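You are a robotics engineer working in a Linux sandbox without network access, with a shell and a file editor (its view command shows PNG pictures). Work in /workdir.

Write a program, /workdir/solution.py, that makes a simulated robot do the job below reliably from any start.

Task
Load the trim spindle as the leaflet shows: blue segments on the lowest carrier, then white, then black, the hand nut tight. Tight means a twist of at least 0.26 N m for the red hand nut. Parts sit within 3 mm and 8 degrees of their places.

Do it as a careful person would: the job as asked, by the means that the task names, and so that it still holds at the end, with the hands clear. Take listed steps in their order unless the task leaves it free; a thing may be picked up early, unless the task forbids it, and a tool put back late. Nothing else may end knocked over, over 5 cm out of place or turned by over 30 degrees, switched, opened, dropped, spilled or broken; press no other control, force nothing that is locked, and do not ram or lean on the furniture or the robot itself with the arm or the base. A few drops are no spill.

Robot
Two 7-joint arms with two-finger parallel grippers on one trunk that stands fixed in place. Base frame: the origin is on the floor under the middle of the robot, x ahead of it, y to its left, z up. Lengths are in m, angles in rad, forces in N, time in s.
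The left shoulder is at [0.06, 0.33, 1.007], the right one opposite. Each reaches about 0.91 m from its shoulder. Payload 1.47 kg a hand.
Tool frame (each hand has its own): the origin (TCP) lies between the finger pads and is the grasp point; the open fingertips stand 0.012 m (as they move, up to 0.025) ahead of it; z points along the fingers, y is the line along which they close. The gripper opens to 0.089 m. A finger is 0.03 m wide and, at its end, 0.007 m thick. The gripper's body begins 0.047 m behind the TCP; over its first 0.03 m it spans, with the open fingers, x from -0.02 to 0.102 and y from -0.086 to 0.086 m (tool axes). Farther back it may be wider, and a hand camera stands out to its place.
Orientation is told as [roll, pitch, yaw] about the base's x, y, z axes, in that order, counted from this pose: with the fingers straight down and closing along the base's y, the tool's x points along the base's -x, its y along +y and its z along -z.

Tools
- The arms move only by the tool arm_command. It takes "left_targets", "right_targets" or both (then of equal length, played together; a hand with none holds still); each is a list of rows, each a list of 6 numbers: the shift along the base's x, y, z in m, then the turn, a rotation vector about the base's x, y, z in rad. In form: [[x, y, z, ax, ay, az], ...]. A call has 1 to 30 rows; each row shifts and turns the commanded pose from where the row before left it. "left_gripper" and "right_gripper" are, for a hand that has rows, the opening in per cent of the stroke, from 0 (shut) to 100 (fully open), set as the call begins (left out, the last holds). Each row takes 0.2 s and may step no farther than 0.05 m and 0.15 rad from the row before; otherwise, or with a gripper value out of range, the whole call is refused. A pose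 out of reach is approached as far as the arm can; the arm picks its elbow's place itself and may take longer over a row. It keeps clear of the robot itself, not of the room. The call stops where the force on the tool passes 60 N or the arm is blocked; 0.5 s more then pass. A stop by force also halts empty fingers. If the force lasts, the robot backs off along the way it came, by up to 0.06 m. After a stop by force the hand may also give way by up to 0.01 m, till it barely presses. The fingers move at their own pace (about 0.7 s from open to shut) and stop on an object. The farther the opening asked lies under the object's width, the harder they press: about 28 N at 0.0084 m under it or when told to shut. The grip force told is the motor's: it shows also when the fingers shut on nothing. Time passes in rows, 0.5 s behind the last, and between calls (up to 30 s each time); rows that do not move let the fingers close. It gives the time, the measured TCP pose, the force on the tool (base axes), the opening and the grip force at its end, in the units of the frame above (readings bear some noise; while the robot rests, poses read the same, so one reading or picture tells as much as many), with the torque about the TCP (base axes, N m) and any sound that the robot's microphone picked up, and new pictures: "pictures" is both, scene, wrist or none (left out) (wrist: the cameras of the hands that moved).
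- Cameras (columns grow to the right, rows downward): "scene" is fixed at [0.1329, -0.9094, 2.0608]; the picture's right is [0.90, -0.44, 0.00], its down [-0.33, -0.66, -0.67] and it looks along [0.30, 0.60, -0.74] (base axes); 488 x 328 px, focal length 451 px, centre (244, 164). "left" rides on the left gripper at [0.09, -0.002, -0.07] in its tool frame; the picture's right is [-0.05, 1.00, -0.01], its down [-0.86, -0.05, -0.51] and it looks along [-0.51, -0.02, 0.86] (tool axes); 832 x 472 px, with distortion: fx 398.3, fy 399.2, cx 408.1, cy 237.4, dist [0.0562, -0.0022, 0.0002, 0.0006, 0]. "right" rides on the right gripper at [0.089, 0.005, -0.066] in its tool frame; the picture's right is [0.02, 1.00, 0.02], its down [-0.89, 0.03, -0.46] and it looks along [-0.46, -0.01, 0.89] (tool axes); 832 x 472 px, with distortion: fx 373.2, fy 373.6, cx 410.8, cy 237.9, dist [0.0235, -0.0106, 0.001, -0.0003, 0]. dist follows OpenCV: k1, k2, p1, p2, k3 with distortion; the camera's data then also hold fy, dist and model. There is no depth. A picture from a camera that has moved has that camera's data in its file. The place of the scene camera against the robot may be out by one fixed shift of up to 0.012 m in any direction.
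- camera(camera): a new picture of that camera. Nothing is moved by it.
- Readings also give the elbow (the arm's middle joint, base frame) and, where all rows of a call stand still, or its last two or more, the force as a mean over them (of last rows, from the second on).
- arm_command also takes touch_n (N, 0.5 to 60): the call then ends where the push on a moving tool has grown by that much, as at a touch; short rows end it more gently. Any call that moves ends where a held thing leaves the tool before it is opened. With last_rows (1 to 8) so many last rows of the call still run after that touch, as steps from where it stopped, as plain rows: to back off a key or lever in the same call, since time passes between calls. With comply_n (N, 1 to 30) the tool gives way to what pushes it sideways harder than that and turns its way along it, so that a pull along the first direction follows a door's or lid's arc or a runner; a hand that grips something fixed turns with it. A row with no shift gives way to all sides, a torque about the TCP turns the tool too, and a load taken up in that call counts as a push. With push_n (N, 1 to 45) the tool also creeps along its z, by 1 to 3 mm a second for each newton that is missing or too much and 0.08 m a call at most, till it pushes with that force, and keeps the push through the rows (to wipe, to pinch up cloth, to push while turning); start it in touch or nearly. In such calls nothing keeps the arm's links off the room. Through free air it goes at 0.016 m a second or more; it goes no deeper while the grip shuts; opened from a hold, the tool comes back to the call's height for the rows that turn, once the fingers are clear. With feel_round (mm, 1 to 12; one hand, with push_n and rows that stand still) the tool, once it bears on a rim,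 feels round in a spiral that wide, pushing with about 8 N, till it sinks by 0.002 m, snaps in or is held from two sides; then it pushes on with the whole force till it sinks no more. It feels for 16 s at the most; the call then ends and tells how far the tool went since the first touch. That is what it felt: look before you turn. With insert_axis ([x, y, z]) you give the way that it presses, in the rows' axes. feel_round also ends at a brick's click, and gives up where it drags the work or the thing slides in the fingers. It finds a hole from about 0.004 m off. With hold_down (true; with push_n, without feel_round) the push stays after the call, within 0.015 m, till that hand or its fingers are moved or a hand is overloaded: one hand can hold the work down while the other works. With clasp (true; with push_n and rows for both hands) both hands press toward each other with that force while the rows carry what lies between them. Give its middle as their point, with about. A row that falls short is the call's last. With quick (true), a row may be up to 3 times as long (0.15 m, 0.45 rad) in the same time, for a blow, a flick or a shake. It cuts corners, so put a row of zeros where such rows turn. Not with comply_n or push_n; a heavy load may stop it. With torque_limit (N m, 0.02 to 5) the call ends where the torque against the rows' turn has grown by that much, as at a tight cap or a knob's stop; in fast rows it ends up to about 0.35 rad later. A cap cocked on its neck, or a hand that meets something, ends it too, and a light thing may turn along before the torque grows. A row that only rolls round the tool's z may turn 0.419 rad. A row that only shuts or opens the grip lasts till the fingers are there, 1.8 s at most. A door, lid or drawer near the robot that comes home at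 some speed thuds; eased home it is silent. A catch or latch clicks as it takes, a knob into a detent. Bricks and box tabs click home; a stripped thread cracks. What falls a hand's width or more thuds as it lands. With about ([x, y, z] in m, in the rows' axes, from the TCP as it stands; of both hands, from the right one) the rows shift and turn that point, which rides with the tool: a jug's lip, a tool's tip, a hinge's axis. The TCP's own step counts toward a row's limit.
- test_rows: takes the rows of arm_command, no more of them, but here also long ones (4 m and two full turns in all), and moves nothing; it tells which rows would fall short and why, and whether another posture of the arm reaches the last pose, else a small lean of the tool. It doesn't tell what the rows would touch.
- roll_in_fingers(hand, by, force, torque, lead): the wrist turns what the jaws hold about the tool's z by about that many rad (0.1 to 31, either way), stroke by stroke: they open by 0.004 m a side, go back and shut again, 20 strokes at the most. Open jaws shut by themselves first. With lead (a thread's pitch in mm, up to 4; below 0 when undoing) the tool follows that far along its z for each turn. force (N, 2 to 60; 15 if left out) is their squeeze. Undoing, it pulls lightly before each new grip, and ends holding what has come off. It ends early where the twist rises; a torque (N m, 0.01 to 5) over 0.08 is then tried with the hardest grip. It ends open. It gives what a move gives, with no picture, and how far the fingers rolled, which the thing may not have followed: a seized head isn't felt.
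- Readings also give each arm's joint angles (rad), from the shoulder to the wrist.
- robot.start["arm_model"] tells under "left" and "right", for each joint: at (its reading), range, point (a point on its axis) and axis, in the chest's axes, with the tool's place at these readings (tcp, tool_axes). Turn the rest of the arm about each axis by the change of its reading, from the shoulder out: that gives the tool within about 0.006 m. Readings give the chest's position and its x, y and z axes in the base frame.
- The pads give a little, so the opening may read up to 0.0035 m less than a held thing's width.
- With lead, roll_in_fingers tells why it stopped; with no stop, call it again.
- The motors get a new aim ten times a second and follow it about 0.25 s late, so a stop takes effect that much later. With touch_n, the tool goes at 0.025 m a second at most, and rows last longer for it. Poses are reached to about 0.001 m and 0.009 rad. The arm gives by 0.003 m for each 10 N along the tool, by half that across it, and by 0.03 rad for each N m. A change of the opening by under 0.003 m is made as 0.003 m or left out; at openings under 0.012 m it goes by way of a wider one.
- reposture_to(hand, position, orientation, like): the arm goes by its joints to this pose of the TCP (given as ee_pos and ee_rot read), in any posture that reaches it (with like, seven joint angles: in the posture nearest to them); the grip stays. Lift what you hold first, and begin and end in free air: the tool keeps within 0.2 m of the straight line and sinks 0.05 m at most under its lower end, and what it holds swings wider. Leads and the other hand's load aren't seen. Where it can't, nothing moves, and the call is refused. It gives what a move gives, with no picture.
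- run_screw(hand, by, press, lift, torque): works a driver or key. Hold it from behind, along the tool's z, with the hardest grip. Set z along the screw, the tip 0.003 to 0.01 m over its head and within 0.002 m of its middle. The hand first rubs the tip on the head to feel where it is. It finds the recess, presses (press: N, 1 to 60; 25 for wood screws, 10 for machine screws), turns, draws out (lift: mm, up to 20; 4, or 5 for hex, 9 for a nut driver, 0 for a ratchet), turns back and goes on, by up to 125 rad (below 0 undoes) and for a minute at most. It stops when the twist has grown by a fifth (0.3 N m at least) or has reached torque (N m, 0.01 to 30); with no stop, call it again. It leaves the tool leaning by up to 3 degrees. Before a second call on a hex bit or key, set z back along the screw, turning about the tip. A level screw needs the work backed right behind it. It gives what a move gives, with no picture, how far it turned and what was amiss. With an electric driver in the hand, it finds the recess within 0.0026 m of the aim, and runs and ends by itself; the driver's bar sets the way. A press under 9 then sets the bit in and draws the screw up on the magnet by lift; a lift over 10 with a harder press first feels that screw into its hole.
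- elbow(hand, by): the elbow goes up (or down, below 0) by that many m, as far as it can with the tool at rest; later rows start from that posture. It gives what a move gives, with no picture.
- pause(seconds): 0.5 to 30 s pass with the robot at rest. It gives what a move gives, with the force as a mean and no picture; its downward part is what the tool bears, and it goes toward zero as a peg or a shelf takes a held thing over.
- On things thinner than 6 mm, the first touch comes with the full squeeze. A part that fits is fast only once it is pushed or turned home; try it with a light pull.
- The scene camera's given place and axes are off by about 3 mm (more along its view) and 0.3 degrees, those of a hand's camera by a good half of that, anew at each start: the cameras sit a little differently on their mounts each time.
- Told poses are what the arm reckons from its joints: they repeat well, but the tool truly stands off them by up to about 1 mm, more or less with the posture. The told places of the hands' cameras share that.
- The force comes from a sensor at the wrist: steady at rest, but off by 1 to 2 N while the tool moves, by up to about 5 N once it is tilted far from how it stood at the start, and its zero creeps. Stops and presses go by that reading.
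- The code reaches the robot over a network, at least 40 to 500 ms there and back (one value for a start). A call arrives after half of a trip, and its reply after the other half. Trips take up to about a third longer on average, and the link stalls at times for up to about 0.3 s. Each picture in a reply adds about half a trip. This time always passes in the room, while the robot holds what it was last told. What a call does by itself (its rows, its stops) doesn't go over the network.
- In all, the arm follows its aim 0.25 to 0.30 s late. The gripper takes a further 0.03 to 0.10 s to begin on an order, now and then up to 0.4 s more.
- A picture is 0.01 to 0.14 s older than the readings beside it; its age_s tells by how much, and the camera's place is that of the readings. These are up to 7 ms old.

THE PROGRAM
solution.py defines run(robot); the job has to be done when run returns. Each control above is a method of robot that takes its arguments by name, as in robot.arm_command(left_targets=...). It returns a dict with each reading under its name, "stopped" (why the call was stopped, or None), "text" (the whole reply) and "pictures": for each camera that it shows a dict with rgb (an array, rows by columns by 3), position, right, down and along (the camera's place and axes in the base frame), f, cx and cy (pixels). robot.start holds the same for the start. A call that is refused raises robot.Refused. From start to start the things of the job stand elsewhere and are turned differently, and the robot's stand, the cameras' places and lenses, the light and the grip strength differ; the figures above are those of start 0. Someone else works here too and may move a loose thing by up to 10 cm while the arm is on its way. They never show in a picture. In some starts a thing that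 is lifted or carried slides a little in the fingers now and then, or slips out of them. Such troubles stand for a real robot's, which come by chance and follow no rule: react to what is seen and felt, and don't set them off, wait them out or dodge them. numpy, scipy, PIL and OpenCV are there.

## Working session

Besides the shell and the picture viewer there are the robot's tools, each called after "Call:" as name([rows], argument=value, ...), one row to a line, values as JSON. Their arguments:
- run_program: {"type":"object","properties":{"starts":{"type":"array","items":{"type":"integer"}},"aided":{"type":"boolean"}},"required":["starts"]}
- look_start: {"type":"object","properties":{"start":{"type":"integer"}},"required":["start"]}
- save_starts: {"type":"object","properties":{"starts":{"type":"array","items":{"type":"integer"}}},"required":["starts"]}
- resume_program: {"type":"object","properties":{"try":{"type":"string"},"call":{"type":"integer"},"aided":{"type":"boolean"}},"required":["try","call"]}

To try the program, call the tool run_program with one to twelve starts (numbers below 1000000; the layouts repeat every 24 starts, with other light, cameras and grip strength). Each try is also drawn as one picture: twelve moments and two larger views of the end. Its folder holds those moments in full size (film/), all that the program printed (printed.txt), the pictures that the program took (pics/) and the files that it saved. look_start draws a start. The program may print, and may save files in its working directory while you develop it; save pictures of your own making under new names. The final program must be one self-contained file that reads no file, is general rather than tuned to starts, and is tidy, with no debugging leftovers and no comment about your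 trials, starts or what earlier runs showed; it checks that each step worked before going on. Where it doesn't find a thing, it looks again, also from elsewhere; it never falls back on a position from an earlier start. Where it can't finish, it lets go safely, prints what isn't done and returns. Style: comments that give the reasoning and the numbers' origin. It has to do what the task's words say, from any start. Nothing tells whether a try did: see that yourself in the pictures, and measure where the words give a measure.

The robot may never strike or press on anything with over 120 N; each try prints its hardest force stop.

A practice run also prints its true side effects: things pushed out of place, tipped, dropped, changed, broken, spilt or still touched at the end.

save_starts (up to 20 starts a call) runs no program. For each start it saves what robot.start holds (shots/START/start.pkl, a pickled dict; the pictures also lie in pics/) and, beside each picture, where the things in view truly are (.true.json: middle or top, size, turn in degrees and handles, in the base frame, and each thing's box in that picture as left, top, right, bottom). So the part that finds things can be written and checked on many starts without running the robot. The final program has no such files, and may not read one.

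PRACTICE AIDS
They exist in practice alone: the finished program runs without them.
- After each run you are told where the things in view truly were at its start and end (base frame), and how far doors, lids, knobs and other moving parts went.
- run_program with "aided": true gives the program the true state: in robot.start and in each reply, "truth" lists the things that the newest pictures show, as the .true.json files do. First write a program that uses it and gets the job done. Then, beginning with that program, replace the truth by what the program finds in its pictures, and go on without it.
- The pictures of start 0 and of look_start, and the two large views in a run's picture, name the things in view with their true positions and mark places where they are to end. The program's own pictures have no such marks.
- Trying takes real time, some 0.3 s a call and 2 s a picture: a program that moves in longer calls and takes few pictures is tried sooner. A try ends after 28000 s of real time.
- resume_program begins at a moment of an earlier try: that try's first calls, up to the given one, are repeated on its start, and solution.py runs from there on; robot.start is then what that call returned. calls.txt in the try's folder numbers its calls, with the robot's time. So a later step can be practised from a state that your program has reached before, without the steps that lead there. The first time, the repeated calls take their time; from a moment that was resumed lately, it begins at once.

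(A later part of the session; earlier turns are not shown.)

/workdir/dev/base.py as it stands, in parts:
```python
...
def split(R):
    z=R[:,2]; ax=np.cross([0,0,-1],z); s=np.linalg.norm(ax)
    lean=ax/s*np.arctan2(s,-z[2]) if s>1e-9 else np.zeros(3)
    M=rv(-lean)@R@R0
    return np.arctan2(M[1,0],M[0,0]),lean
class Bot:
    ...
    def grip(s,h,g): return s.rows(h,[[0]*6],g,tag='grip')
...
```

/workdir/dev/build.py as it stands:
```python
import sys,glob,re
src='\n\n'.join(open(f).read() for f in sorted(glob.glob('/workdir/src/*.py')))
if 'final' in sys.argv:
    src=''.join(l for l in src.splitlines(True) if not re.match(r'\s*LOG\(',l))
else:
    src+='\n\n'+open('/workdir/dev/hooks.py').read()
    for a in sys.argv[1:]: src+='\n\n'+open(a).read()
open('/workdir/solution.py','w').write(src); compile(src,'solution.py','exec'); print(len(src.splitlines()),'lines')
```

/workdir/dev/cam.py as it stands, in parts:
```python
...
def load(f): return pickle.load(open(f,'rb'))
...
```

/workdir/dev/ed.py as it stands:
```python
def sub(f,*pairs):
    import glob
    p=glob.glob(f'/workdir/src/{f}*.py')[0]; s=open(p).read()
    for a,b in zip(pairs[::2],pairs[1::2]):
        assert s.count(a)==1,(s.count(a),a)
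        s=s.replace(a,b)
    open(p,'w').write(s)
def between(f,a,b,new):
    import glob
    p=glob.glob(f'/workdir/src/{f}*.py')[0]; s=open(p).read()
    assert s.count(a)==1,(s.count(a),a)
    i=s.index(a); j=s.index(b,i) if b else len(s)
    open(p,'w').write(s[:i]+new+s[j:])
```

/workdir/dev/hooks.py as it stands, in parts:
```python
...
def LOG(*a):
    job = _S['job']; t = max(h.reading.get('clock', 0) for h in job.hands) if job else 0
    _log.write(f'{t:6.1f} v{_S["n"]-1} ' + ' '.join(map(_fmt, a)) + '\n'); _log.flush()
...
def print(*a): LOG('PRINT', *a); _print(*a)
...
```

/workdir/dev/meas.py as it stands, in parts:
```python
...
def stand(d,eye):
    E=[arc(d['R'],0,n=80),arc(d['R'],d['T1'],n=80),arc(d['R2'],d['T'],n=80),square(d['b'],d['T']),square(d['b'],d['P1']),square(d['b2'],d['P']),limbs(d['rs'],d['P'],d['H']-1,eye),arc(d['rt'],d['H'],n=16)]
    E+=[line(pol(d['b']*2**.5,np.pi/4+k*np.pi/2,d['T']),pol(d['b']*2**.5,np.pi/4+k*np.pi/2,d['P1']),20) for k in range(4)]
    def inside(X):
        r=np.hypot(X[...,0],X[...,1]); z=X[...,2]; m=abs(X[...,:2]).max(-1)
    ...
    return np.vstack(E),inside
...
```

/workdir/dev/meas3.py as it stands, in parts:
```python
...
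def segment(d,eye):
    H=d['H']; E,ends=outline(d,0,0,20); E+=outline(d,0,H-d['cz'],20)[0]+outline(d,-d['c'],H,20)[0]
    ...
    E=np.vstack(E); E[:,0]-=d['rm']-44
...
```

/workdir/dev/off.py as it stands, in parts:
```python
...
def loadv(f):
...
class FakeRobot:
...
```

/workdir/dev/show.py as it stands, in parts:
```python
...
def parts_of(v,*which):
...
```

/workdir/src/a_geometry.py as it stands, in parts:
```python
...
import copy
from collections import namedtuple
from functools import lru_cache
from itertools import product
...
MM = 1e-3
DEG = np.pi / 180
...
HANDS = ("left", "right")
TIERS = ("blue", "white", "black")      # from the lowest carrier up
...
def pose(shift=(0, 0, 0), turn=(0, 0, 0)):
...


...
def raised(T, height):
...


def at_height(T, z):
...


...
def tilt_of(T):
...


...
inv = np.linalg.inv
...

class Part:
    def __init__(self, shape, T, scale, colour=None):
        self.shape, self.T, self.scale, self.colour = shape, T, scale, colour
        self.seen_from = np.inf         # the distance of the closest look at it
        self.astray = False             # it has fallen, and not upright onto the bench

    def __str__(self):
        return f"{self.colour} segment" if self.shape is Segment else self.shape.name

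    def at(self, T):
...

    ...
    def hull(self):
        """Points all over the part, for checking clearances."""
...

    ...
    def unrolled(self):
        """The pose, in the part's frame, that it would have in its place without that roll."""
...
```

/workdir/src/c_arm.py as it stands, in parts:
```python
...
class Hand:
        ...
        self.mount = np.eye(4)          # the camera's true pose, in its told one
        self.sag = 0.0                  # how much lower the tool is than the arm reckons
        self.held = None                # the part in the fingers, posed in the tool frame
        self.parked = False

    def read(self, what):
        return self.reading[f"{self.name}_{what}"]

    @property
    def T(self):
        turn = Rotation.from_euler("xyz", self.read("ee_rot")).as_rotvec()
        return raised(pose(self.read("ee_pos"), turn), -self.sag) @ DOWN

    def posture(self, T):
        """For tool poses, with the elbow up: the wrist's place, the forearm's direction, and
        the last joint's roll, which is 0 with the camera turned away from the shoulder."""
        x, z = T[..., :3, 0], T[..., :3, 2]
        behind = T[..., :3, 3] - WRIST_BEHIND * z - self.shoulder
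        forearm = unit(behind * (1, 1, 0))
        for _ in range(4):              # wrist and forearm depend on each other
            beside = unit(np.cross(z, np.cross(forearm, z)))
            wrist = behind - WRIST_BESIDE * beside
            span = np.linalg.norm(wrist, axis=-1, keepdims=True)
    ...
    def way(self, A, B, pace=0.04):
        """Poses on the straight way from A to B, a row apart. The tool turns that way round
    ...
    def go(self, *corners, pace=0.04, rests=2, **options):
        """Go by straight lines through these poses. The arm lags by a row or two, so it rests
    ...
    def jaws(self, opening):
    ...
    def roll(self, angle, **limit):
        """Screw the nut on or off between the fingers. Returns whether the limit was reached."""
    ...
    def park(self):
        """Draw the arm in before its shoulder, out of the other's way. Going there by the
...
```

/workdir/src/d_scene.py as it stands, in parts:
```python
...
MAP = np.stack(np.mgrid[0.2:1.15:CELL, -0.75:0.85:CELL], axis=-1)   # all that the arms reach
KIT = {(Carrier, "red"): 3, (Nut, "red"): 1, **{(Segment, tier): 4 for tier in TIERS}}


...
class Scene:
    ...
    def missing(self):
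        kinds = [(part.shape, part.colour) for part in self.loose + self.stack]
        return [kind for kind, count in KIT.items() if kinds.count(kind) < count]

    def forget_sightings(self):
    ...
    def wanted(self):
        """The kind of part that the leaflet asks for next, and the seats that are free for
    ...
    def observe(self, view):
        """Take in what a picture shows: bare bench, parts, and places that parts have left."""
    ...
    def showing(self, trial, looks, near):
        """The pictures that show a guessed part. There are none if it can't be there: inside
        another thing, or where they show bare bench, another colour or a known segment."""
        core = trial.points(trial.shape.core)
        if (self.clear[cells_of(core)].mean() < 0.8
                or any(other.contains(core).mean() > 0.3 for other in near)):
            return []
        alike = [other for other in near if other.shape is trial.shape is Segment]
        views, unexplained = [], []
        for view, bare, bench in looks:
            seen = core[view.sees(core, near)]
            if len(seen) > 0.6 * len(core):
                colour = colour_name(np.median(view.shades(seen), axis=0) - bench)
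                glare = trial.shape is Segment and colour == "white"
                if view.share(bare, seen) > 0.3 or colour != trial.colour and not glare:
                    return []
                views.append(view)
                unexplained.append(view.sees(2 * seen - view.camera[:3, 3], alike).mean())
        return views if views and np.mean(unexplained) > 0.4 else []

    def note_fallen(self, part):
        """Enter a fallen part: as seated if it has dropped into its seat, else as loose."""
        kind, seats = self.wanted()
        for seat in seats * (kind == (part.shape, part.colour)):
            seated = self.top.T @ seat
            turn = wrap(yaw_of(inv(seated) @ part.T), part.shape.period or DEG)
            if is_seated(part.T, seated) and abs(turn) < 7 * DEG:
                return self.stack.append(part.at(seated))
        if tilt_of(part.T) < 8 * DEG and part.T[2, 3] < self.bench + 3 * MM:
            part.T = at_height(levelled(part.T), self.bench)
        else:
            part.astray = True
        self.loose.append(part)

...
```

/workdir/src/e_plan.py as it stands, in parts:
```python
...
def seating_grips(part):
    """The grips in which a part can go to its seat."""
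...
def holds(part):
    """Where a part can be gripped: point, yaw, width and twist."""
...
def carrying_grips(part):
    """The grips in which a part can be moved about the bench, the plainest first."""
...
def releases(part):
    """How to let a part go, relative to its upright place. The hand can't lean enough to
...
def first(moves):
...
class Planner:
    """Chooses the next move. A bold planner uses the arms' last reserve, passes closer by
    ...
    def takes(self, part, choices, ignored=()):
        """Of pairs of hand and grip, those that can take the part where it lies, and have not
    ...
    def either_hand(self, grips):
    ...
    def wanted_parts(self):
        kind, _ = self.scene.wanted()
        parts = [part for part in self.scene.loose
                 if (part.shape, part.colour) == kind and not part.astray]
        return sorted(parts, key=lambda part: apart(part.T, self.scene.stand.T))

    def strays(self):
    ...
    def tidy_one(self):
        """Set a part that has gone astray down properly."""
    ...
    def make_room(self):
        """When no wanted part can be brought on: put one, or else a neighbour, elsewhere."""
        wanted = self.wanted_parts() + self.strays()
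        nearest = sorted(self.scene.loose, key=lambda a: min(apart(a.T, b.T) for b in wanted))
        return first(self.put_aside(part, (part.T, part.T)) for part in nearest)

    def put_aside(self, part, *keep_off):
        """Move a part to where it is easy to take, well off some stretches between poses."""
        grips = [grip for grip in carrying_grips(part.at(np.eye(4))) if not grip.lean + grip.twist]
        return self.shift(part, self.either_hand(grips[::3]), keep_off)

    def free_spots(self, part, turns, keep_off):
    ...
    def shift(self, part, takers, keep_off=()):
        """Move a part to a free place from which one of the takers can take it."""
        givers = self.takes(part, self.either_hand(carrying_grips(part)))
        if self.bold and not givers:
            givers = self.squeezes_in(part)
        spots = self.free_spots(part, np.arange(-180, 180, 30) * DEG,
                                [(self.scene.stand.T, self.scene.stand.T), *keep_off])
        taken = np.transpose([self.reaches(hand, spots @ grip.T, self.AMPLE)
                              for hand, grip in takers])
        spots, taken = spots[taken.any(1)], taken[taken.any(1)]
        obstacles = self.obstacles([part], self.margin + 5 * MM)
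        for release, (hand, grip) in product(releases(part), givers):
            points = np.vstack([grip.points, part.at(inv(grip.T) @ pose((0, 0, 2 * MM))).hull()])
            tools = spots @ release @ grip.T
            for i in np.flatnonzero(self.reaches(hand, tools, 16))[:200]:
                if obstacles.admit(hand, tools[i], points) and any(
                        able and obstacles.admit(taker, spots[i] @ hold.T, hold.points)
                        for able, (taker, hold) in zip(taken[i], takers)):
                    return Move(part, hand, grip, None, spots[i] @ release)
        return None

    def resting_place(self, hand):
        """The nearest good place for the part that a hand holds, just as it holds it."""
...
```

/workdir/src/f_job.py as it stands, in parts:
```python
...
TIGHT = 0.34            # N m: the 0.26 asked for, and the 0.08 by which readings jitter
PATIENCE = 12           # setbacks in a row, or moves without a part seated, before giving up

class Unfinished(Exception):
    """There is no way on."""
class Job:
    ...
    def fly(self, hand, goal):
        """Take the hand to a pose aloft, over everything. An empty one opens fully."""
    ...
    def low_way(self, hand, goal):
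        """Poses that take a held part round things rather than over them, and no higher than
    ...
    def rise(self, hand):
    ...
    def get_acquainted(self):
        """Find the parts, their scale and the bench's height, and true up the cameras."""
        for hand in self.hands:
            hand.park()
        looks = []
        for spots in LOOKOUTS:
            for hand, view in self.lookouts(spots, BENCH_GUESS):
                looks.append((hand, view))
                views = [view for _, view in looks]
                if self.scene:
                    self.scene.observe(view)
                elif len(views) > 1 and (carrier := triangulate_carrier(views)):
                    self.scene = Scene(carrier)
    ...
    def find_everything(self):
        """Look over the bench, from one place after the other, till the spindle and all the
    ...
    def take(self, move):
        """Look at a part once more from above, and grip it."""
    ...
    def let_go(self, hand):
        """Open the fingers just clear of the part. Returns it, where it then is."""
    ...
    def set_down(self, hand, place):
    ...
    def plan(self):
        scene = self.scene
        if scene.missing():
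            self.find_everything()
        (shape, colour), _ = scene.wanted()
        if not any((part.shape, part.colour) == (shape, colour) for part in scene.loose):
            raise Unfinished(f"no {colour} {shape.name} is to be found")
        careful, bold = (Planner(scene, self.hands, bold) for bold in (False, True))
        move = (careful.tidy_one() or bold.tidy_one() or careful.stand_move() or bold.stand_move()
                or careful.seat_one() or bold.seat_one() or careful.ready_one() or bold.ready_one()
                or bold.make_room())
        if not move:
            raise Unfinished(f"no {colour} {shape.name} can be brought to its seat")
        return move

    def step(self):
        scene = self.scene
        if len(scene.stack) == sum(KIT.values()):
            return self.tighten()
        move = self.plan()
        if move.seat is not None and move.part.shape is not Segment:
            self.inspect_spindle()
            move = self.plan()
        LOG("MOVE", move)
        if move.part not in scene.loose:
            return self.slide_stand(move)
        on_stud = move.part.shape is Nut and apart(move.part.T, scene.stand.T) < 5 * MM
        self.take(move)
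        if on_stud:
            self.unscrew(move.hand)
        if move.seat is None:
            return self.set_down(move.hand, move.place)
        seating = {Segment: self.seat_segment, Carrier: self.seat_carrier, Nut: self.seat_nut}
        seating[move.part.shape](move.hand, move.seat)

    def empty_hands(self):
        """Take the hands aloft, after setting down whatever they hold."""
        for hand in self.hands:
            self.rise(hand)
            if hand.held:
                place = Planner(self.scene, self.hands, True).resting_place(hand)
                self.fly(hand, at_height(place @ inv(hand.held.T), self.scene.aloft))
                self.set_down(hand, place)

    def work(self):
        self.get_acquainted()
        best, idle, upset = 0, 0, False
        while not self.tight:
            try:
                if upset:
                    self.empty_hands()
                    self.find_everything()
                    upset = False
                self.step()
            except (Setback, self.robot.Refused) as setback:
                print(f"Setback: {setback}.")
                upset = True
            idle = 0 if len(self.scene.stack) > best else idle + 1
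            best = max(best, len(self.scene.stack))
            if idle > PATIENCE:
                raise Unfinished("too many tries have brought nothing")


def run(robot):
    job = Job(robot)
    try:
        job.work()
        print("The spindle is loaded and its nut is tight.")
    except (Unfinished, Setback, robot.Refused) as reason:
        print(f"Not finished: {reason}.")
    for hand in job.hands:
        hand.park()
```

```bash
cd /workdir/dev; cat > rs.py <<'EOF'
from show import *
import os
def scene_at(run,n,first=14):
    d=f'/workdir/runs/{run}'; v=loadv(f'{d}/v{n}.pkl')
    st=parts_of(v,'stand')[0]
    cache=f'/tmp/clear_{run}.pkl'
    if os.path.exists(cache): clear,fp=pickle.load(open(cache,'rb'))
    else:
        v0=loadv(f'{d}/v{first}.pkl'); car=[p for p in parts_of(v0,'loose') if p.shape is Carrier][0]
        s=Scene(car)
        for k in list(range(first,-1,-1))+list(range(first)): s.observe(loadv(f'{d}/v{k}.pkl'))
        clear,fp=s.clear,s.footprints; pickle.dump((clear,fp),open(cache,'wb'))
    sc=Scene(st); sc.bench=np.median([p.T[2,3] for p in parts_of(v,'loose')]); sc.stand=st; sc.stack=parts_of(v,'stack'); sc.loose=parts_of(v,'loose'); sc.clear=clear; sc.footprints=fp
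    for p in sc.loose: p.astray=tilt_of(p.T)>0.01 or p.T[2,3]>sc.bench+0.003
    r=FakeRobot(int(run.split('start')[1])); hands=[Hand(r,h) for h in HANDS]
    return sc,hands
EOF
cat > /tmp/t1.py <<'EOF'
from rs import *
for run,n in (('021_start23',86),('021_start13',199)):
    sc,hands=scene_at(run,n)
    for bold in (0,1):
        P=Planner(sc,hands,bold)
        for p in P.strays():
            print(run,p,p.T[:3,3],p.roll()/DEG,'unrolled',(p.T@p.unrolled())[:3,3]-[0,0,sc.bench],tilt_of(p.T@p.unrolled())/DEG)
            t=time.time(); g=P.takes(p,P.either_hand(carrying_grips(p))); print(len(g),[(h.name,round(x.lean/DEG),round(x.width*1e3)) for h,x in g][:8], len(releases(p)))
            print(P.tidy_one() is not None,time.time()-t)
EOF
PYTHONPATH=. OMP_NUM_THREADS=1 python /tmp/t1.py
```

```text
Traceback (most recent call last):
  File "/tmp/t1.py", line 1, in <module>
    from rs import *
  File "/workdir/dev/rs.py", line 1, in <module>
    from show import *
  File "/workdir/dev/show.py", line 1, in <module>
    from off import *
  File "/workdir/dev/off.py", line 2, in <module>
    for f in sorted(glob.glob('/workdir/src/*.py')): exec(compile(open(f).read(),f,'exec'))
                                                     ~~~~^^^^^^^^^^^^^^^^^^^^^^^^^^^^^^^^^^
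  File "/workdir/src/a_geometry.py", line 16, in <module>
    import cv2
ModuleNotFoundError: No module named 'cv2'
```

```bash
cd /workdir; grep -v "^.\{0,12\}\(track\|held\|seated\|down\|post\|way\)" runs/021_start13/log.txt | cut -c1-190 | sed 's/np.float64//g' | head -22; cd dev; OMP_NUM_THREADS=1 python show.py 021_start13 68 69 70 65; python - <<'EOF'
import pickle
for n in (20,68,69):
    d=pickle.load(open(f'/workdir/runs/021_start13/v{n}.pkl','rb'))
    print(n,[(t.get('name'),t.get('middle') or t.get('top')) for t in d['truth'] if 'carr' in str(t.get('name')) or 'stand' in str(t.get('name'))])
EOF
```

```text
  43.8 v7 tri 0.737 0.9202 []
  69.4 v10 mount 64 7 [ 1.2 -0.2  0.4]mm [-0.4 -0.  -0. ]deg 1.246 0.2507 [-0.48 -0.03 -0.5 ]
  99.8 v13 mount 37 7 [-1.8  0.1  2.9]mm [-0.2  0.  -0.1]deg 1.429 0.3706 [-0.13  0.02 -0.42]
  99.8 v13 felt 0.7346 0.9225 -0.0011
  99.8 v13 MOVE white segment at [0.566, 0.063] 42 left lean 0 w 58 tw 0 -> [0.536, -0.094] 72
 131.0 v15 MOVE stand at [0.718, 0.034] 1 left lean -20 w 11 tw 0 -> [0.6, 0.042] 26
 161.5 v18 MOVE carrier at [0.611, 0.182] 67 left lean 0 w 28 tw 0 SEAT
 182.2 v19 PRINT Setback: DROP carrier h 125 r 63.
 233.5 v30 coarse [((0.49), [0.866, 0.309, 0.742]), ((0.39), [0.748, 0.184, 0.738]), ((0.38), [0.864, 0.312, 0.747])]
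 262.8 v33 examine carrier [(0.39), (0.35), (0.32), (0.31)] [851.2 317.2 749.8]mm [ 2.4  2.6 83.1]deg
 284.8 v36 examine carrier [(0.28), (0.27), (0.27), (0.26)] [739.7 190.  749.5]mm [-1.6  6.3  4.7]deg
 341.4 v47 coarse [((0.38), [0.746, 0.181, 0.744]), ((0.33), [0.863, 0.307, 0.759]), ((0.33), [0.863, 0.307, 0.758])]
 370.1 v50 examine carrier [(0.28), (0.26), (0.26), (0.25)] [735.3 185.7 755.5]mm [10.2  5.2  8.1]deg
 390.9 v53 examine carrier [(0.4), (0.39), (0.36), (0.32)] [850.9 317.4 750.3]mm [ 1.6  3.5 83.4]deg
 448.1 v64 coarse [((0.54), [0.866, 0.314, 0.739]), ((0.44), [0.748, 0.184, 0.739]), ((0.4), [0.865, 0.307, 0.745])]
 477.8 v67 examine carrier [(0.36), (0.36), (0.33), (0.32)] [857.8 315.9 743.8]mm [-0.2  4.1 81.8]deg
 499.4 v70 examine carrier [(0.31), (0.28), (0.28), (0.27)] [740.  185.9 746.8]mm [3.2 3.1 6.8]deg
 556.8 v81 coarse [((0.41), [0.863, 0.316, 0.743]), ((0.36), [0.864, 0.314, 0.748]), ((0.36), [0.747, 0.181, 0.744])]
 586.0 v84 examine carrier [(0.36), (0.31), (0.31), (0.31)] [858.4 314.7 742.9]mm [ 2.6  1.6 -2.7]deg
 607.5 v87 examine carrier [(0.31), (0.3), (0.28), (0.28)] [741.5 181.8 744.1]mm [-0.   3.2  7.8]deg
 671.3 v100 coarse [((0.53), [0.866, 0.314, 0.739]), ((0.42), [0.865, 0.313, 0.743]), ((0.31), [0.859, 0.299, 0.76])]
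 699.9 v103 examine carrier [(0.4), (0.32), (0.32), (0.31)] [860.3 314.1 741.7]mm [ 2.2  1.4 -5.6]deg
20 [('spindle stand', None), ('trim carrier', None), ('trim carrier', None), ('trim carrier', None)]
68 [('spindle stand', None), ('trim carrier', None), ('trim carrier', None), ('trim carrier', None)]
69 [('spindle stand', None), ('trim carrier', None), ('trim carrier', None), ('trim carrier', None)]
```

View /workdir/dev/m1.png

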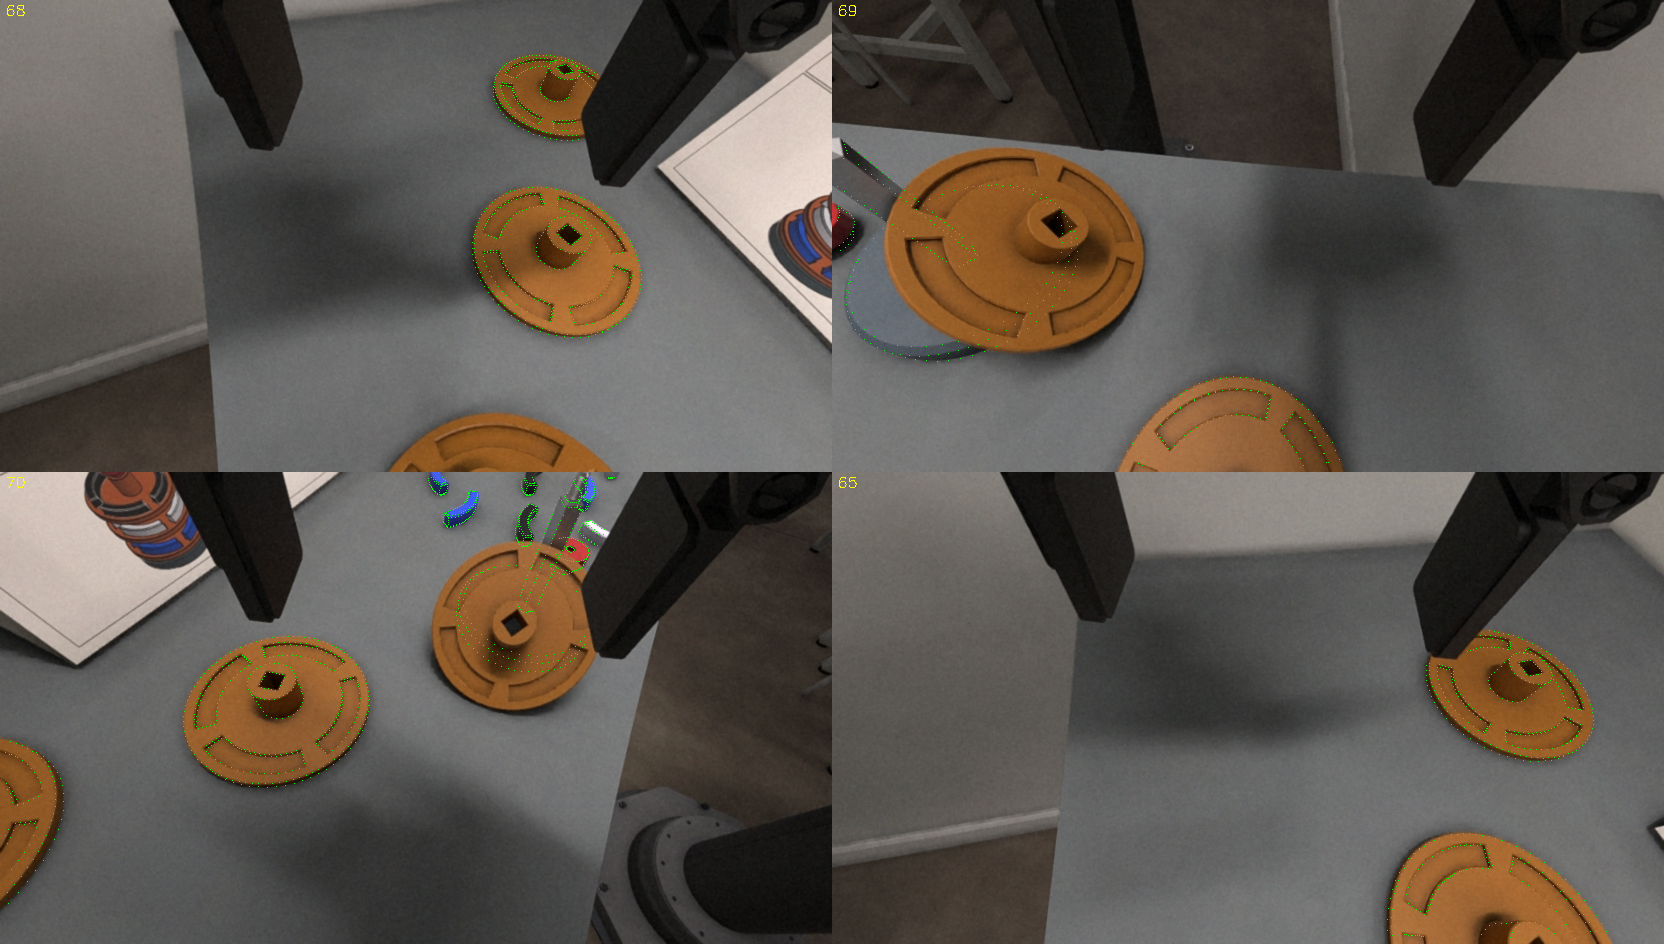

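```bash
cd /workdir/dev; cat ed.py; cat > e1.py <<'EOF'
from ed import *
sub('d', '''        another thing, or where they show bare bench, another colour or a known segment."""''',
 '''        another thing, or where they show bare bench, another colour or a known part like it."""''',
 '''        alike = [other for other in near if other.shape is trial.shape is Segment]
''','''        alike = [part for part in near if part.shape is trial.shape and part not in self.carriers]
''')
sub('e', '''        return first(self.put_aside(part, (part.T, part.T)) for part in nearest)
''','''        return first(self.put_aside(part, *[(other.T, other.T) for other in [part, *wanted]])
                     for part in nearest)
''',
'''            points = np.vstack([grip.points, part.at(inv(grip.T) @ pose((0, 0, 2 * MM))).hull()])
            tools = spots @ release @ grip.T
''','''            points = np.vstack([grip.points, part.at(inv(grip.T)).hull()])
            tools = raised(spots @ release @ grip.T, 2 * MM)
''')
EOF
python e1.py; cat >> t1.py <<'EOF'
            m=P.tidy_one()
            if m: print('  ->',m.hand.name,round(m.grip.lean/DEG),round(m.grip.width*1e3),m.place[:3,3],p.at(m.place).roll()/DEG)
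EOF
OMP_NUM_THREADS=1 python t1.py
```

```text
def sub(f,*pairs):
    import glob
    p=glob.glob(f'/workdir/src/{f}*.py')[0]; s=open(p).read()
    for a,b in zip(pairs[::2],pairs[1::2]):
        assert s.count(a)==1,(s.count(a),a)
        s=s.replace(a,b)
    open(p,'w').write(s)
def between(f,a,b,new):
    import glob
    p=glob.glob(f'/workdir/src/{f}*.py')[0]; s=open(p).read()
    assert s.count(a)==1,(s.count(a),a)
    i=s.index(a); j=s.index(b,i) if b else len(s)
    open(p,'w').write(s[:i]+new+s[j:])
021_start23 blue segment [ 0.546 -0.06   0.752] 90.06172895564612 unrolled [ 0.55  -0.066  0.   ] 8.397794267789681
32 [('left', 0, 13), ('left', 0, 13), ('left', 0, 13), ('right', 0, 13), ('left', 0, 13), ('right', 0, 13), ('left', 20, 13), ('left', -20, 13)] 3
True 6.239733934402466
  -> left 0 13 [ 0.548 -0.041  0.752] 90.06172895564612
021_start23 blue segment [ 0.546 -0.06   0.752] 90.06172895564612 unrolled [ 0.55  -0.066  0.   ] 8.397794267789681
38 [('left', 0, 13), ('left', 0, 13), ('left', 0, 13), ('right', 0, 13), ('left', 0, 13), ('right', 0, 13), ('left', 20, 13), ('left', -20, 13)] 3
True 7.1632606983184814
  -> left 0 13 [ 0.548 -0.041  0.752] 90.06172895564612
021_start13 blue segment [ 0.676 -0.247  0.743] 88.68807135841783 unrolled [ 0.673 -0.253 -0.   ] 8.497957102814214
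12 [('right', 0, 12), ('right', 0, 12), ('right', 0, 12), ('right', 0, 12), ('right', 20, 12), ('right', -20, 12), ('right', 20, 12), ('right', -20, 12)] 3
True 2.449704885482788
  -> right 0 12 [ 0.683 -0.249  0.743] 88.68807135841783
021_start13 blue segment [ 0.676 -0.247  0.743] 88.68807135841783 unrolled [ 0.673 -0.253 -0.   ] 8.497957102814214
17 [('right', 0, 12), ('right', 0, 12), ('right', 0, 12), ('right', 0, 12), ('right', 20, 12), ('right', -20, 12), ('right', 20, 12), ('right', -20, 12)] 3
True 3.383268117904663
  -> right 0 12 [ 0.683 -0.249  0.743] 88.68807135841783
```

```bash
cd /workdir/dev; grep -n "KIT" ../src/*.py; cat > e2.py <<'EOF'
from ed import *
sub('e', '''        grips = [grip for grip in carrying_grips(part.at(np.eye(4))) if not grip.lean + grip.twist]
        return self.shift(part, self.either_hand(grips[::3]), keep_off)
''','''        return self.shift(part, self.either_hand(seating_grips(part.at(np.eye(4)))[::3]), keep_off)
''')
sub('a','from collections import namedtuple','from collections import Counter, namedtuple')
sub('d','''KIT = {(Carrier, "red"): 3, (Nut, "red"): 1, **{(Segment, tier): 4 for tier in TIERS}}
''','''ORDER = [*(kind for tier in TIERS for kind in [(Carrier, "red")] + 4 * [(Segment, tier)]),
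         (Nut, "red")]
''',
'''        kinds = [(part.shape, part.colour) for part in self.loose + self.stack]
        return [kind for kind, count in KIT.items() if kinds.count(kind) < count]
''','''        return list(Counter(ORDER) - Counter(part.kind for part in self.loose + self.stack))
''',
'seats * (kind == (part.shape, part.colour))','seats * (kind == part.kind)')
sub('a','''    def __str__(self):
        return f"{self.colour} segment" if self.shape is Segment else self.shape.name
''','''    @property
    def kind(self):
        return self.shape, self.colour

    def __str__(self):
        return name_of(self.kind)
''','''class Part:
''','''def name_of(kind):
    shape, colour = kind
    return f"{colour} segment" if shape is Segment else shape.name


class Part:
''')
sub('e','''        parts = [part for part in self.scene.loose
                 if (part.shape, part.colour) == kind and not part.astray]
''','''        parts = [part for part in self.scene.loose if part.kind == kind and not part.astray]
''')
sub('f','''        (shape, colour), _ = scene.wanted()
        if not any((part.shape, part.colour) == (shape, colour) for part in scene.loose):
            raise Unfinished(f"no {colour} {shape.name} is to be found")
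''','''        kind, _ = scene.wanted()
        if not any(part.kind == kind for part in scene.loose):
            raise Unfinished(f"no {name_of(kind)} is to be found")
''','''f"no {colour} {shape.name} can be brought to its seat"''','''f"no {name_of(kind)} can be brought to its seat"''',
'sum(KIT.values())','len(ORDER)','PATIENCE = 12 ','PATIENCE = 20 ')
between('f','''

def run(robot):''',None,'''
    def withdraw(self):
        """Leave the hands empty and clear, however the work has ended."""
        for hand in self.hands:
            if self.scene:
                with suppress(Setback, self.robot.Refused):
                    self.empty(hand)
            with suppress(Setback, self.robot.Refused):
                if hand.held:           # no good place was to be had: onto what lies beneath
                    hand.go(at_height(hand.T, self.scene.bench), touch_n=4, pace=0.005)
                    self.let_go(hand)
                    self.rise(hand)
            with suppress(self.robot.Refused):
                hand.park()


def run(robot):
    job = Job(robot)
    try:
        job.work()
        print("The spindle is loaded and its nut is tight.")
    except (Unfinished, Setback, robot.Refused) as reason:
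        left = Counter(map(name_of, ORDER[len(job.scene.stack) if job.scene else 0:]))
        steps = [f"putting on {count} x {name}" for name, count in left.items()]
        print(f"Stopped: {reason}. Not done: {', '.join([*steps, 'tightening the nut'])}.")
    finally:
        job.withdraw()
''')
sub('a','from functools','from contextlib import suppress\nfrom functools')
between('f','    def empty_hands(self):','    def work(self):','''    def empty(self, hand):
        """Take a hand aloft, after setting down whatever it holds."""
        self.rise(hand)
        if hand.held:
            place = Planner(self.scene, self.hands, True).resting_place(hand)
            self.fly(hand, at_height(place @ inv(hand.held.T), self.scene.aloft))
            self.set_down(hand, place)

''')
sub('f','''                    self.empty_hands()
''','''                    for hand in self.hands:
                        self.empty(hand)
''')
EOF
python e2.py; cat > x_drop3.py <<'EOF'
def _work(self):
    self.get_acquainted(); scene = self.scene
    rng = np.random.default_rng(int(scene.stand.T[0,3]*1e6))
    for cycle in range(9):
        shape = [Segment, Nut, Segment][cycle % 3]
        P = Planner(scene, self.hands, False); parts = [p for p in scene.loose if p.shape is shape]; rng.shuffle(parts)
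        move = first(P.put_aside(p, (p.T, p.T)) for p in parts)
        if not move: continue
        try:
            self.take(move); hand = move.hand; part = hand.held
            goal = raised(move.place, 0.025) @ inv(part.T); way = [*self.low_way(hand, goal), goal]
            k = rng.integers(1, max(2, len(way) // 2))
            hand.go(*way[:k], raised(way[k-1], rng.uniform(0, 0.03 if shape is Segment else 0.09)), rests=0); at = hand.T @ part.T; hand.held = None
            hand.jaws(hand.read('width') + 0.006)
            print(f'DROP {part} h {(at[2,3]-scene.bench)*1e3:.0f}')
        except Setback as e: print('S', e)
        upset = True
        for _ in range(8):
            try:
                if upset:
                    for hand in self.hands: self.empty(hand)
                if upset or scene.missing(): self.find_everything()
                upset = False
                if scene.missing(): print('MISSING'); return
                strays = [p for p in scene.loose if p.astray]
                if not strays: break
                print('  stray', [(str(p), round(p.roll() / DEG), round(tilt_of(p.T) / DEG)) for p in strays])
                careful, bold = (Planner(scene, self.hands, b) for b in (False, True))
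                move = careful.tidy_one() or bold.tidy_one() or bold.make_room()
                LOG('MOVE', move); self.take(move); self.set_down(move.hand, move.place)
            except Setback as e: print('S', e); upset = True
Job.work = _work
EOF
python build.py x_drop3.py; OMP_NUM_THREADS=1 python t1.py | grep -e '->'
```

```text
../src/d_scene.py:5:KIT = {(Carrier, "red"): 3, (Nut, "red"): 1, **{(Segment, tier): 4 for tier in TIERS}}
../src/d_scene.py:98:        return [kind for kind, count in KIT.items() if kinds.count(kind) < count]
../src/f_job.py:473:        if len(scene.stack) == sum(KIT.values()):
2115 lines
  -> left 0 13 [ 0.548 -0.041  0.752] 90.06172895564612
  -> left 0 13 [ 0.548 -0.041  0.752] 90.06172895564612
  -> right 0 12 [ 0.683 -0.249  0.743] 88.68807135841783
  -> right 0 12 [ 0.683 -0.249  0.743] 88.68807135841783
```

Call:
run_program(starts=[3,4,5,7], aided=true)

```text
start 3: the program ran to its end; ended at 847 s after 265 calls; force stops 0; side effects: none; picture: runs/022_start3/film.png
truly, at the start (base frame, m): spindle stand middle [0.733, 0.073, 0.795], turned -107.0 degrees; trim carrier middle [0.607, 0.204, 0.748], turned -100.0 degrees; blue trim segment middle [0.721, -0.312, 0.739], turned -84.0 degrees; blue trim segment middle [0.537, -0.296, 0.739], turned -78.0 degrees; blue trim segment middle [0.613, -0.301, 0.739], turned -53.0 degrees; blue trim segment middle [0.788, -0.314, 0.739], turned 117.0 degrees; trim carrier middle [0.766, 0.216, 0.748], turned -92.0 degrees; white trim segment middle [0.646, -0.048, 0.739], turned -97.0 degrees; white trim segment middle [0.558, -0.037, 0.739], turned 66.0 degrees; white trim segment middle [0.693, -0.163, 0.739], turned -62.0 degrees; white trim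 segment middle [0.589, -0.163, 0.739], turned 33.0 degrees; trim carrier middle [0.736, 0.373, 0.748], turned -102.0 degrees; black trim segment middle [0.531, -0.144, 0.739], turned -72.0 degrees; black trim segment middle [0.692, -0.098, 0.739], turned -67.0 degrees; black trim segment middle [0.769, -0.195, 0.739], turned -69.0 degrees; black trim segment middle [0.744, -0.091, 0.739], turned 58.0 degrees
truly, at the end (base frame, m): spindle stand middle [0.733, 0.073, 0.795], turned -107.0 degrees; trim carrier middle [0.607, 0.204, 0.748], turned -100.0 degrees; blue trim segment middle [0.719, -0.313, 0.739], turned -79.0 degrees; blue trim segment middle [0.537, -0.296, 0.739], turned -78.0 degrees; blue trim segment middle [0.613, -0.301, 0.739], turned -53.0 degrees; blue trim segment middle [0.743, -0.295, 0.742], turned 104.0 degrees; trim carrier middle [0.766, 0.216, 0.748], turned -92.0 degrees; white trim segment middle [0.646, -0.048, 0.739], turned -97.0 degrees; white trim segment middle [0.592, 0.011, 0.739], turned 91.0 degrees; white trim segment middle [0.681, -0.203, 0.739], turned -67.0 degrees; white trim segment middle [0.589, -0.163, 0.739], turned 33.0 degrees; trim carrier middle [0.736, 0.373, 0.748], turned -102.0 degrees; black trim segment middle [0.531, -0.144, 0.739], turned -72.0 degrees; black trim segment middle [0.692, -0.098, 0.739], turned -67.0 degrees; black trim segment middle [0.769, -0.195, 0.739], turned -69.0 degrees; black trim segment middle [0.744, -0.091, 0.739], turned 58.0 degrees
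DROP white segment h 41
DROP nut h 74
S the fingers have no proper hold of the white segment
DROP white segment h 46
DROP nut h 53
DROP white segment h 49
DROP white segment h 23
DROP nut h 30
  stray [('nut', -10, 10)]
DROP blue segment h 40
MISSING
The spindle is loaded and its nut is tight.

start 4: the program ran to its end; ended at 2139 s after 624 calls; force stops 0; side effects: spindle nut was dropped, not set down; picture: runs/022_start4/film.png
truly, at the start (base frame, m): spindle stand middle [0.665, -0.011, 0.798], turned -113.0 degrees; trim carrier middle [0.619, 0.128, 0.747], turned -103.0 degrees; blue trim segment middle [0.659, -0.225, 0.737], turned 94.0 degrees; blue trim segment middle [0.512, -0.36, 0.737], turned 67.0 degrees; blue trim segment middle [0.679, -0.138, 0.737], turned -68.0 degrees; blue trim segment middle [0.772, -0.121, 0.737], turned -89.0 degrees; trim carrier middle [0.761, 0.167, 0.747], turned -85.0 degrees; white trim segment middle [0.519, -0.236, 0.737], turned -97.0 degrees; white trim segment middle [0.621, -0.23, 0.737], turned -101.0 degrees; white trim segment middle [0.636, -0.378, 0.737], turned 76.0 degrees; white trim segment middle [0.552, -0.122, 0.737], turned -102.0 degrees; trim carrier middle [0.711, 0.32, 0.747], turned -101.0 degrees; black trim segment middle [0.598, -0.324, 0.737], turned 51.0 degrees; black trim segment middle [0.555, 0.006, 0.737], turned -132.0 degrees; black trim segment middle [0.744, -0.226, 0.737], turned -100.0 degrees; black trim segment middle [0.819, -0.302, 0.737], turned -50.0 degrees
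truly, at the end (base frame, m): spindle stand middle [0.665, -0.011, 0.798], turned -113.0 degrees; trim carrier middle [0.619, 0.128, 0.747], turned -103.0 degrees; blue trim segment middle [0.654, -0.218, 0.737], turned 82.0 degrees; blue trim segment middle [0.512, -0.36, 0.737], turned 67.0 degrees; blue trim segment middle [0.535, -0.142, 0.741], turned -84.0 degrees; blue trim segment middle [0.772, -0.121, 0.737], turned -89.0 degrees; trim carrier middle [0.761, 0.167, 0.747], turned -85.0 degrees; white trim segment middle [0.519, -0.236, 0.737], turned -97.0 degrees; white trim segment middle [0.621, -0.23, 0.737], turned -101.0 degrees; white trim segment middle [0.523, 0.071, 0.737], turned 38.0 degrees; trim carrier middle [0.639, 0.349, 0.747], turned -101.0 degrees; black trim segment middle [0.598, -0.324, 0.737], turned 51.0 degrees; black trim segment middle [0.551, -0.006, 0.737], turned -137.0 degrees; black trim segment middle [0.744, -0.226, 0.737], turned -100.0 degrees; black trim segment middle [0.819, -0.302, 0.737], turned -50.0 degrees; red hand nut middle [0.616, -0.13, 0.741], turned -82.0 degrees
DROP blue segment h 50
DROP nut h 65
  stray [('nut', 179, 177)]
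  stray [('nut', 179, 178)]
  stray [('nut', 179, 178)]
  stray [('nut', 179, 179)]
DROP white segment h 45
DROP white segment h 41
DROP nut h 66
DROP black segment h 36
DROP blue segment h 45
DROP nut h 91
DROP blue segment h 46
  stray [('blue segment', 90, 90)]
  stray [('blue segment', 90, 90)]
  stray [('blue segment', 91, 91)]
  stray [('blue segment', 92, 92)]
  stray [('blue segment', 90, 90)]
  stray [('blue segment', 90, 90)]
  stray [('blue segment', 89, 89)]
  stray [('blue segment', 90, 90)]
The spindle is loaded and its nut is tight.

start 5: the program ran to its end; ended at 859 s after 260 calls; force stops 0; side effects: none; picture: runs/022_start5/film.png
truly, at the start (base frame, m): spindle stand middle [0.685, -0.061, 0.797], turned -97.0 degrees; trim carrier middle [0.634, 0.115, 0.749], turned -84.0 degrees; blue trim segment middle [0.542, -0.229, 0.739], turned 77.0 degrees; blue trim segment middle [0.566, -0.388, 0.739], turned -92.0 degrees; blue trim segment middle [0.688, -0.175, 0.739], turned -98.0 degrees; blue trim segment middle [0.726, -0.18, 0.739], turned -87.0 degrees; trim carrier middle [0.782, 0.118, 0.749], turned -106.0 degrees; white trim segment middle [0.534, -0.071, 0.739], turned 66.0 degrees; white trim segment middle [0.58, -0.261, 0.739], turned -97.0 degrees; white trim segment middle [0.643, -0.271, 0.739], turned -104.0 degrees; white trim segment middle [0.745, -0.402, 0.739], turned -73.0 degrees; trim carrier middle [0.822, 0.283, 0.749], turned -118.0 degrees; black trim segment middle [0.491, -0.274, 0.739], turned -108.0 degrees; black trim segment middle [0.624, -0.376, 0.739], turned 84.0 degrees; black trim segment middle [0.558, -0.14, 0.739], turned 78.0 degrees; black trim segment middle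 [0.718, -0.294, 0.739], turned -121.0 degrees
truly, at the end (base frame, m): spindle stand middle [0.685, -0.061, 0.797], turned -97.0 degrees; trim carrier middle [0.659, 0.18, 0.749], turned -84.0 degrees; blue trim segment middle [0.52, -0.185, 0.739], turned 69.0 degrees; blue trim segment middle [0.566, -0.388, 0.739], turned -92.0 degrees; blue trim segment middle [0.64, -0.146, 0.739], turned -98.0 degrees; blue trim segment middle [0.726, -0.18, 0.739], turned -87.0 degrees; trim carrier middle [0.782, 0.118, 0.749], turned -106.0 degrees; white trim segment middle [0.559, -0.045, 0.739], turned 62.0 degrees; white trim segment middle [0.58, -0.261, 0.739], turned -97.0 degrees; white trim segment middle [0.643, -0.271, 0.739], turned -104.0 degrees; white trim segment middle [0.745, -0.402, 0.739], turned -73.0 degrees; trim carrier middle [0.822, 0.283, 0.749], turned -118.0 degrees; black trim segment middle [0.491, -0.274, 0.739], turned -108.0 degrees; black trim segment middle [0.624, -0.342, 0.739], turned 72.0 degrees; black trim segment middle [0.558, -0.14, 0.739], turned 78.0 degrees; black trim segment middle [0.69, -0.269, 0.739], turned -107.0 degrees
DROP black segment h 37
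DROP nut h 47
DROP blue segment h 34
DROP white segment h 35
DROP nut h 60
DROP blue segment h 39
DROP black segment h 34
DROP nut h 48
  stray [('nut', 13, 14)]
DROP white segment h 26
The spindle is loaded and its nut is tight.

start 7: the program ran to its end; ended at 583 s after 147 calls; force stops 0; side effects: none; picture: runs/022_start7/film.png
truly, at the start (base frame, m): spindle stand middle [0.642, 0.295, 0.79], turned -75.0 degrees; trim carrier middle [0.479, 0.428, 0.746], turned -81.0 degrees; blue trim segment middle [0.664, 0.034, 0.737], turned -74.0 degrees; blue trim segment middle [0.718, -0.091, 0.737], turned -61.0 degrees; blue trim segment middle [0.666, 0.167, 0.737], turned -79.0 degrees; blue trim segment middle [0.787, 0.221, 0.737], turned -81.0 degrees; trim carrier middle [0.681, 0.433, 0.746], turned -82.0 degrees; white trim segment middle [0.612, 0.009, 0.737], turned -74.0 degrees; white trim segment middle [0.713, 0.032, 0.737], turned 106.0 degrees; white trim segment middle [0.741, -0.044, 0.737], turned 96.0 degrees; white trim segment middle [0.722, 0.166, 0.737], turned -77.0 degrees; trim carrier middle [0.616, 0.604, 0.746], turned -89.0 degrees; black trim segment middle [0.571, 0.078, 0.737], turned 133.0 degrees; black trim segment middle [0.623, 0.141, 0.737], turned -76.0 degrees; black trim segment middle [0.778, 0.051, 0.737], turned -50.0 degrees; black trim segment middle [0.564, 0.006, 0.737], turned 118.0 degrees
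truly, at the end (base frame, m): spindle stand middle [0.642, 0.295, 0.79], turned -75.0 degrees; blue trim segment middle [0.664, 0.034, 0.737], turned -74.0 degrees; blue trim segment middle [0.718, -0.091, 0.737], turned -61.0 degrees; blue trim segment middle [0.668, 0.167, 0.737], turned -78.0 degrees; blue trim segment middle [0.787, 0.221, 0.737], turned -81.0 degrees; trim carrier middle [0.681, 0.433, 0.746], turned -82.0 degrees; white trim segment middle [0.612, 0.009, 0.737], turned -74.0 degrees; white trim segment middle [0.713, 0.032, 0.737], turned 106.0 degrees; white trim segment middle [0.741, -0.044, 0.737], turned 96.0 degrees; white trim segment middle [0.645, 0.166, 0.737], turned -92.0 degrees; trim carrier middle [0.616, 0.604, 0.746], turned -89.0 degrees; black trim segment middle [0.572, 0.078, 0.737], turned 132.0 degrees; black trim segment middle [0.62, 0.14, 0.737], turned -76.0 degrees; black trim segment middle [0.778, 0.051, 0.737], turned -50.0 degrees; black trim segment middle [0.55, 0.064, 0.74], turned 155.0 degrees
DROP white segment h 24
DROP nut h 59
DROP black segment h 27
MISSING
The spindle is loaded and its nut is tight.
```

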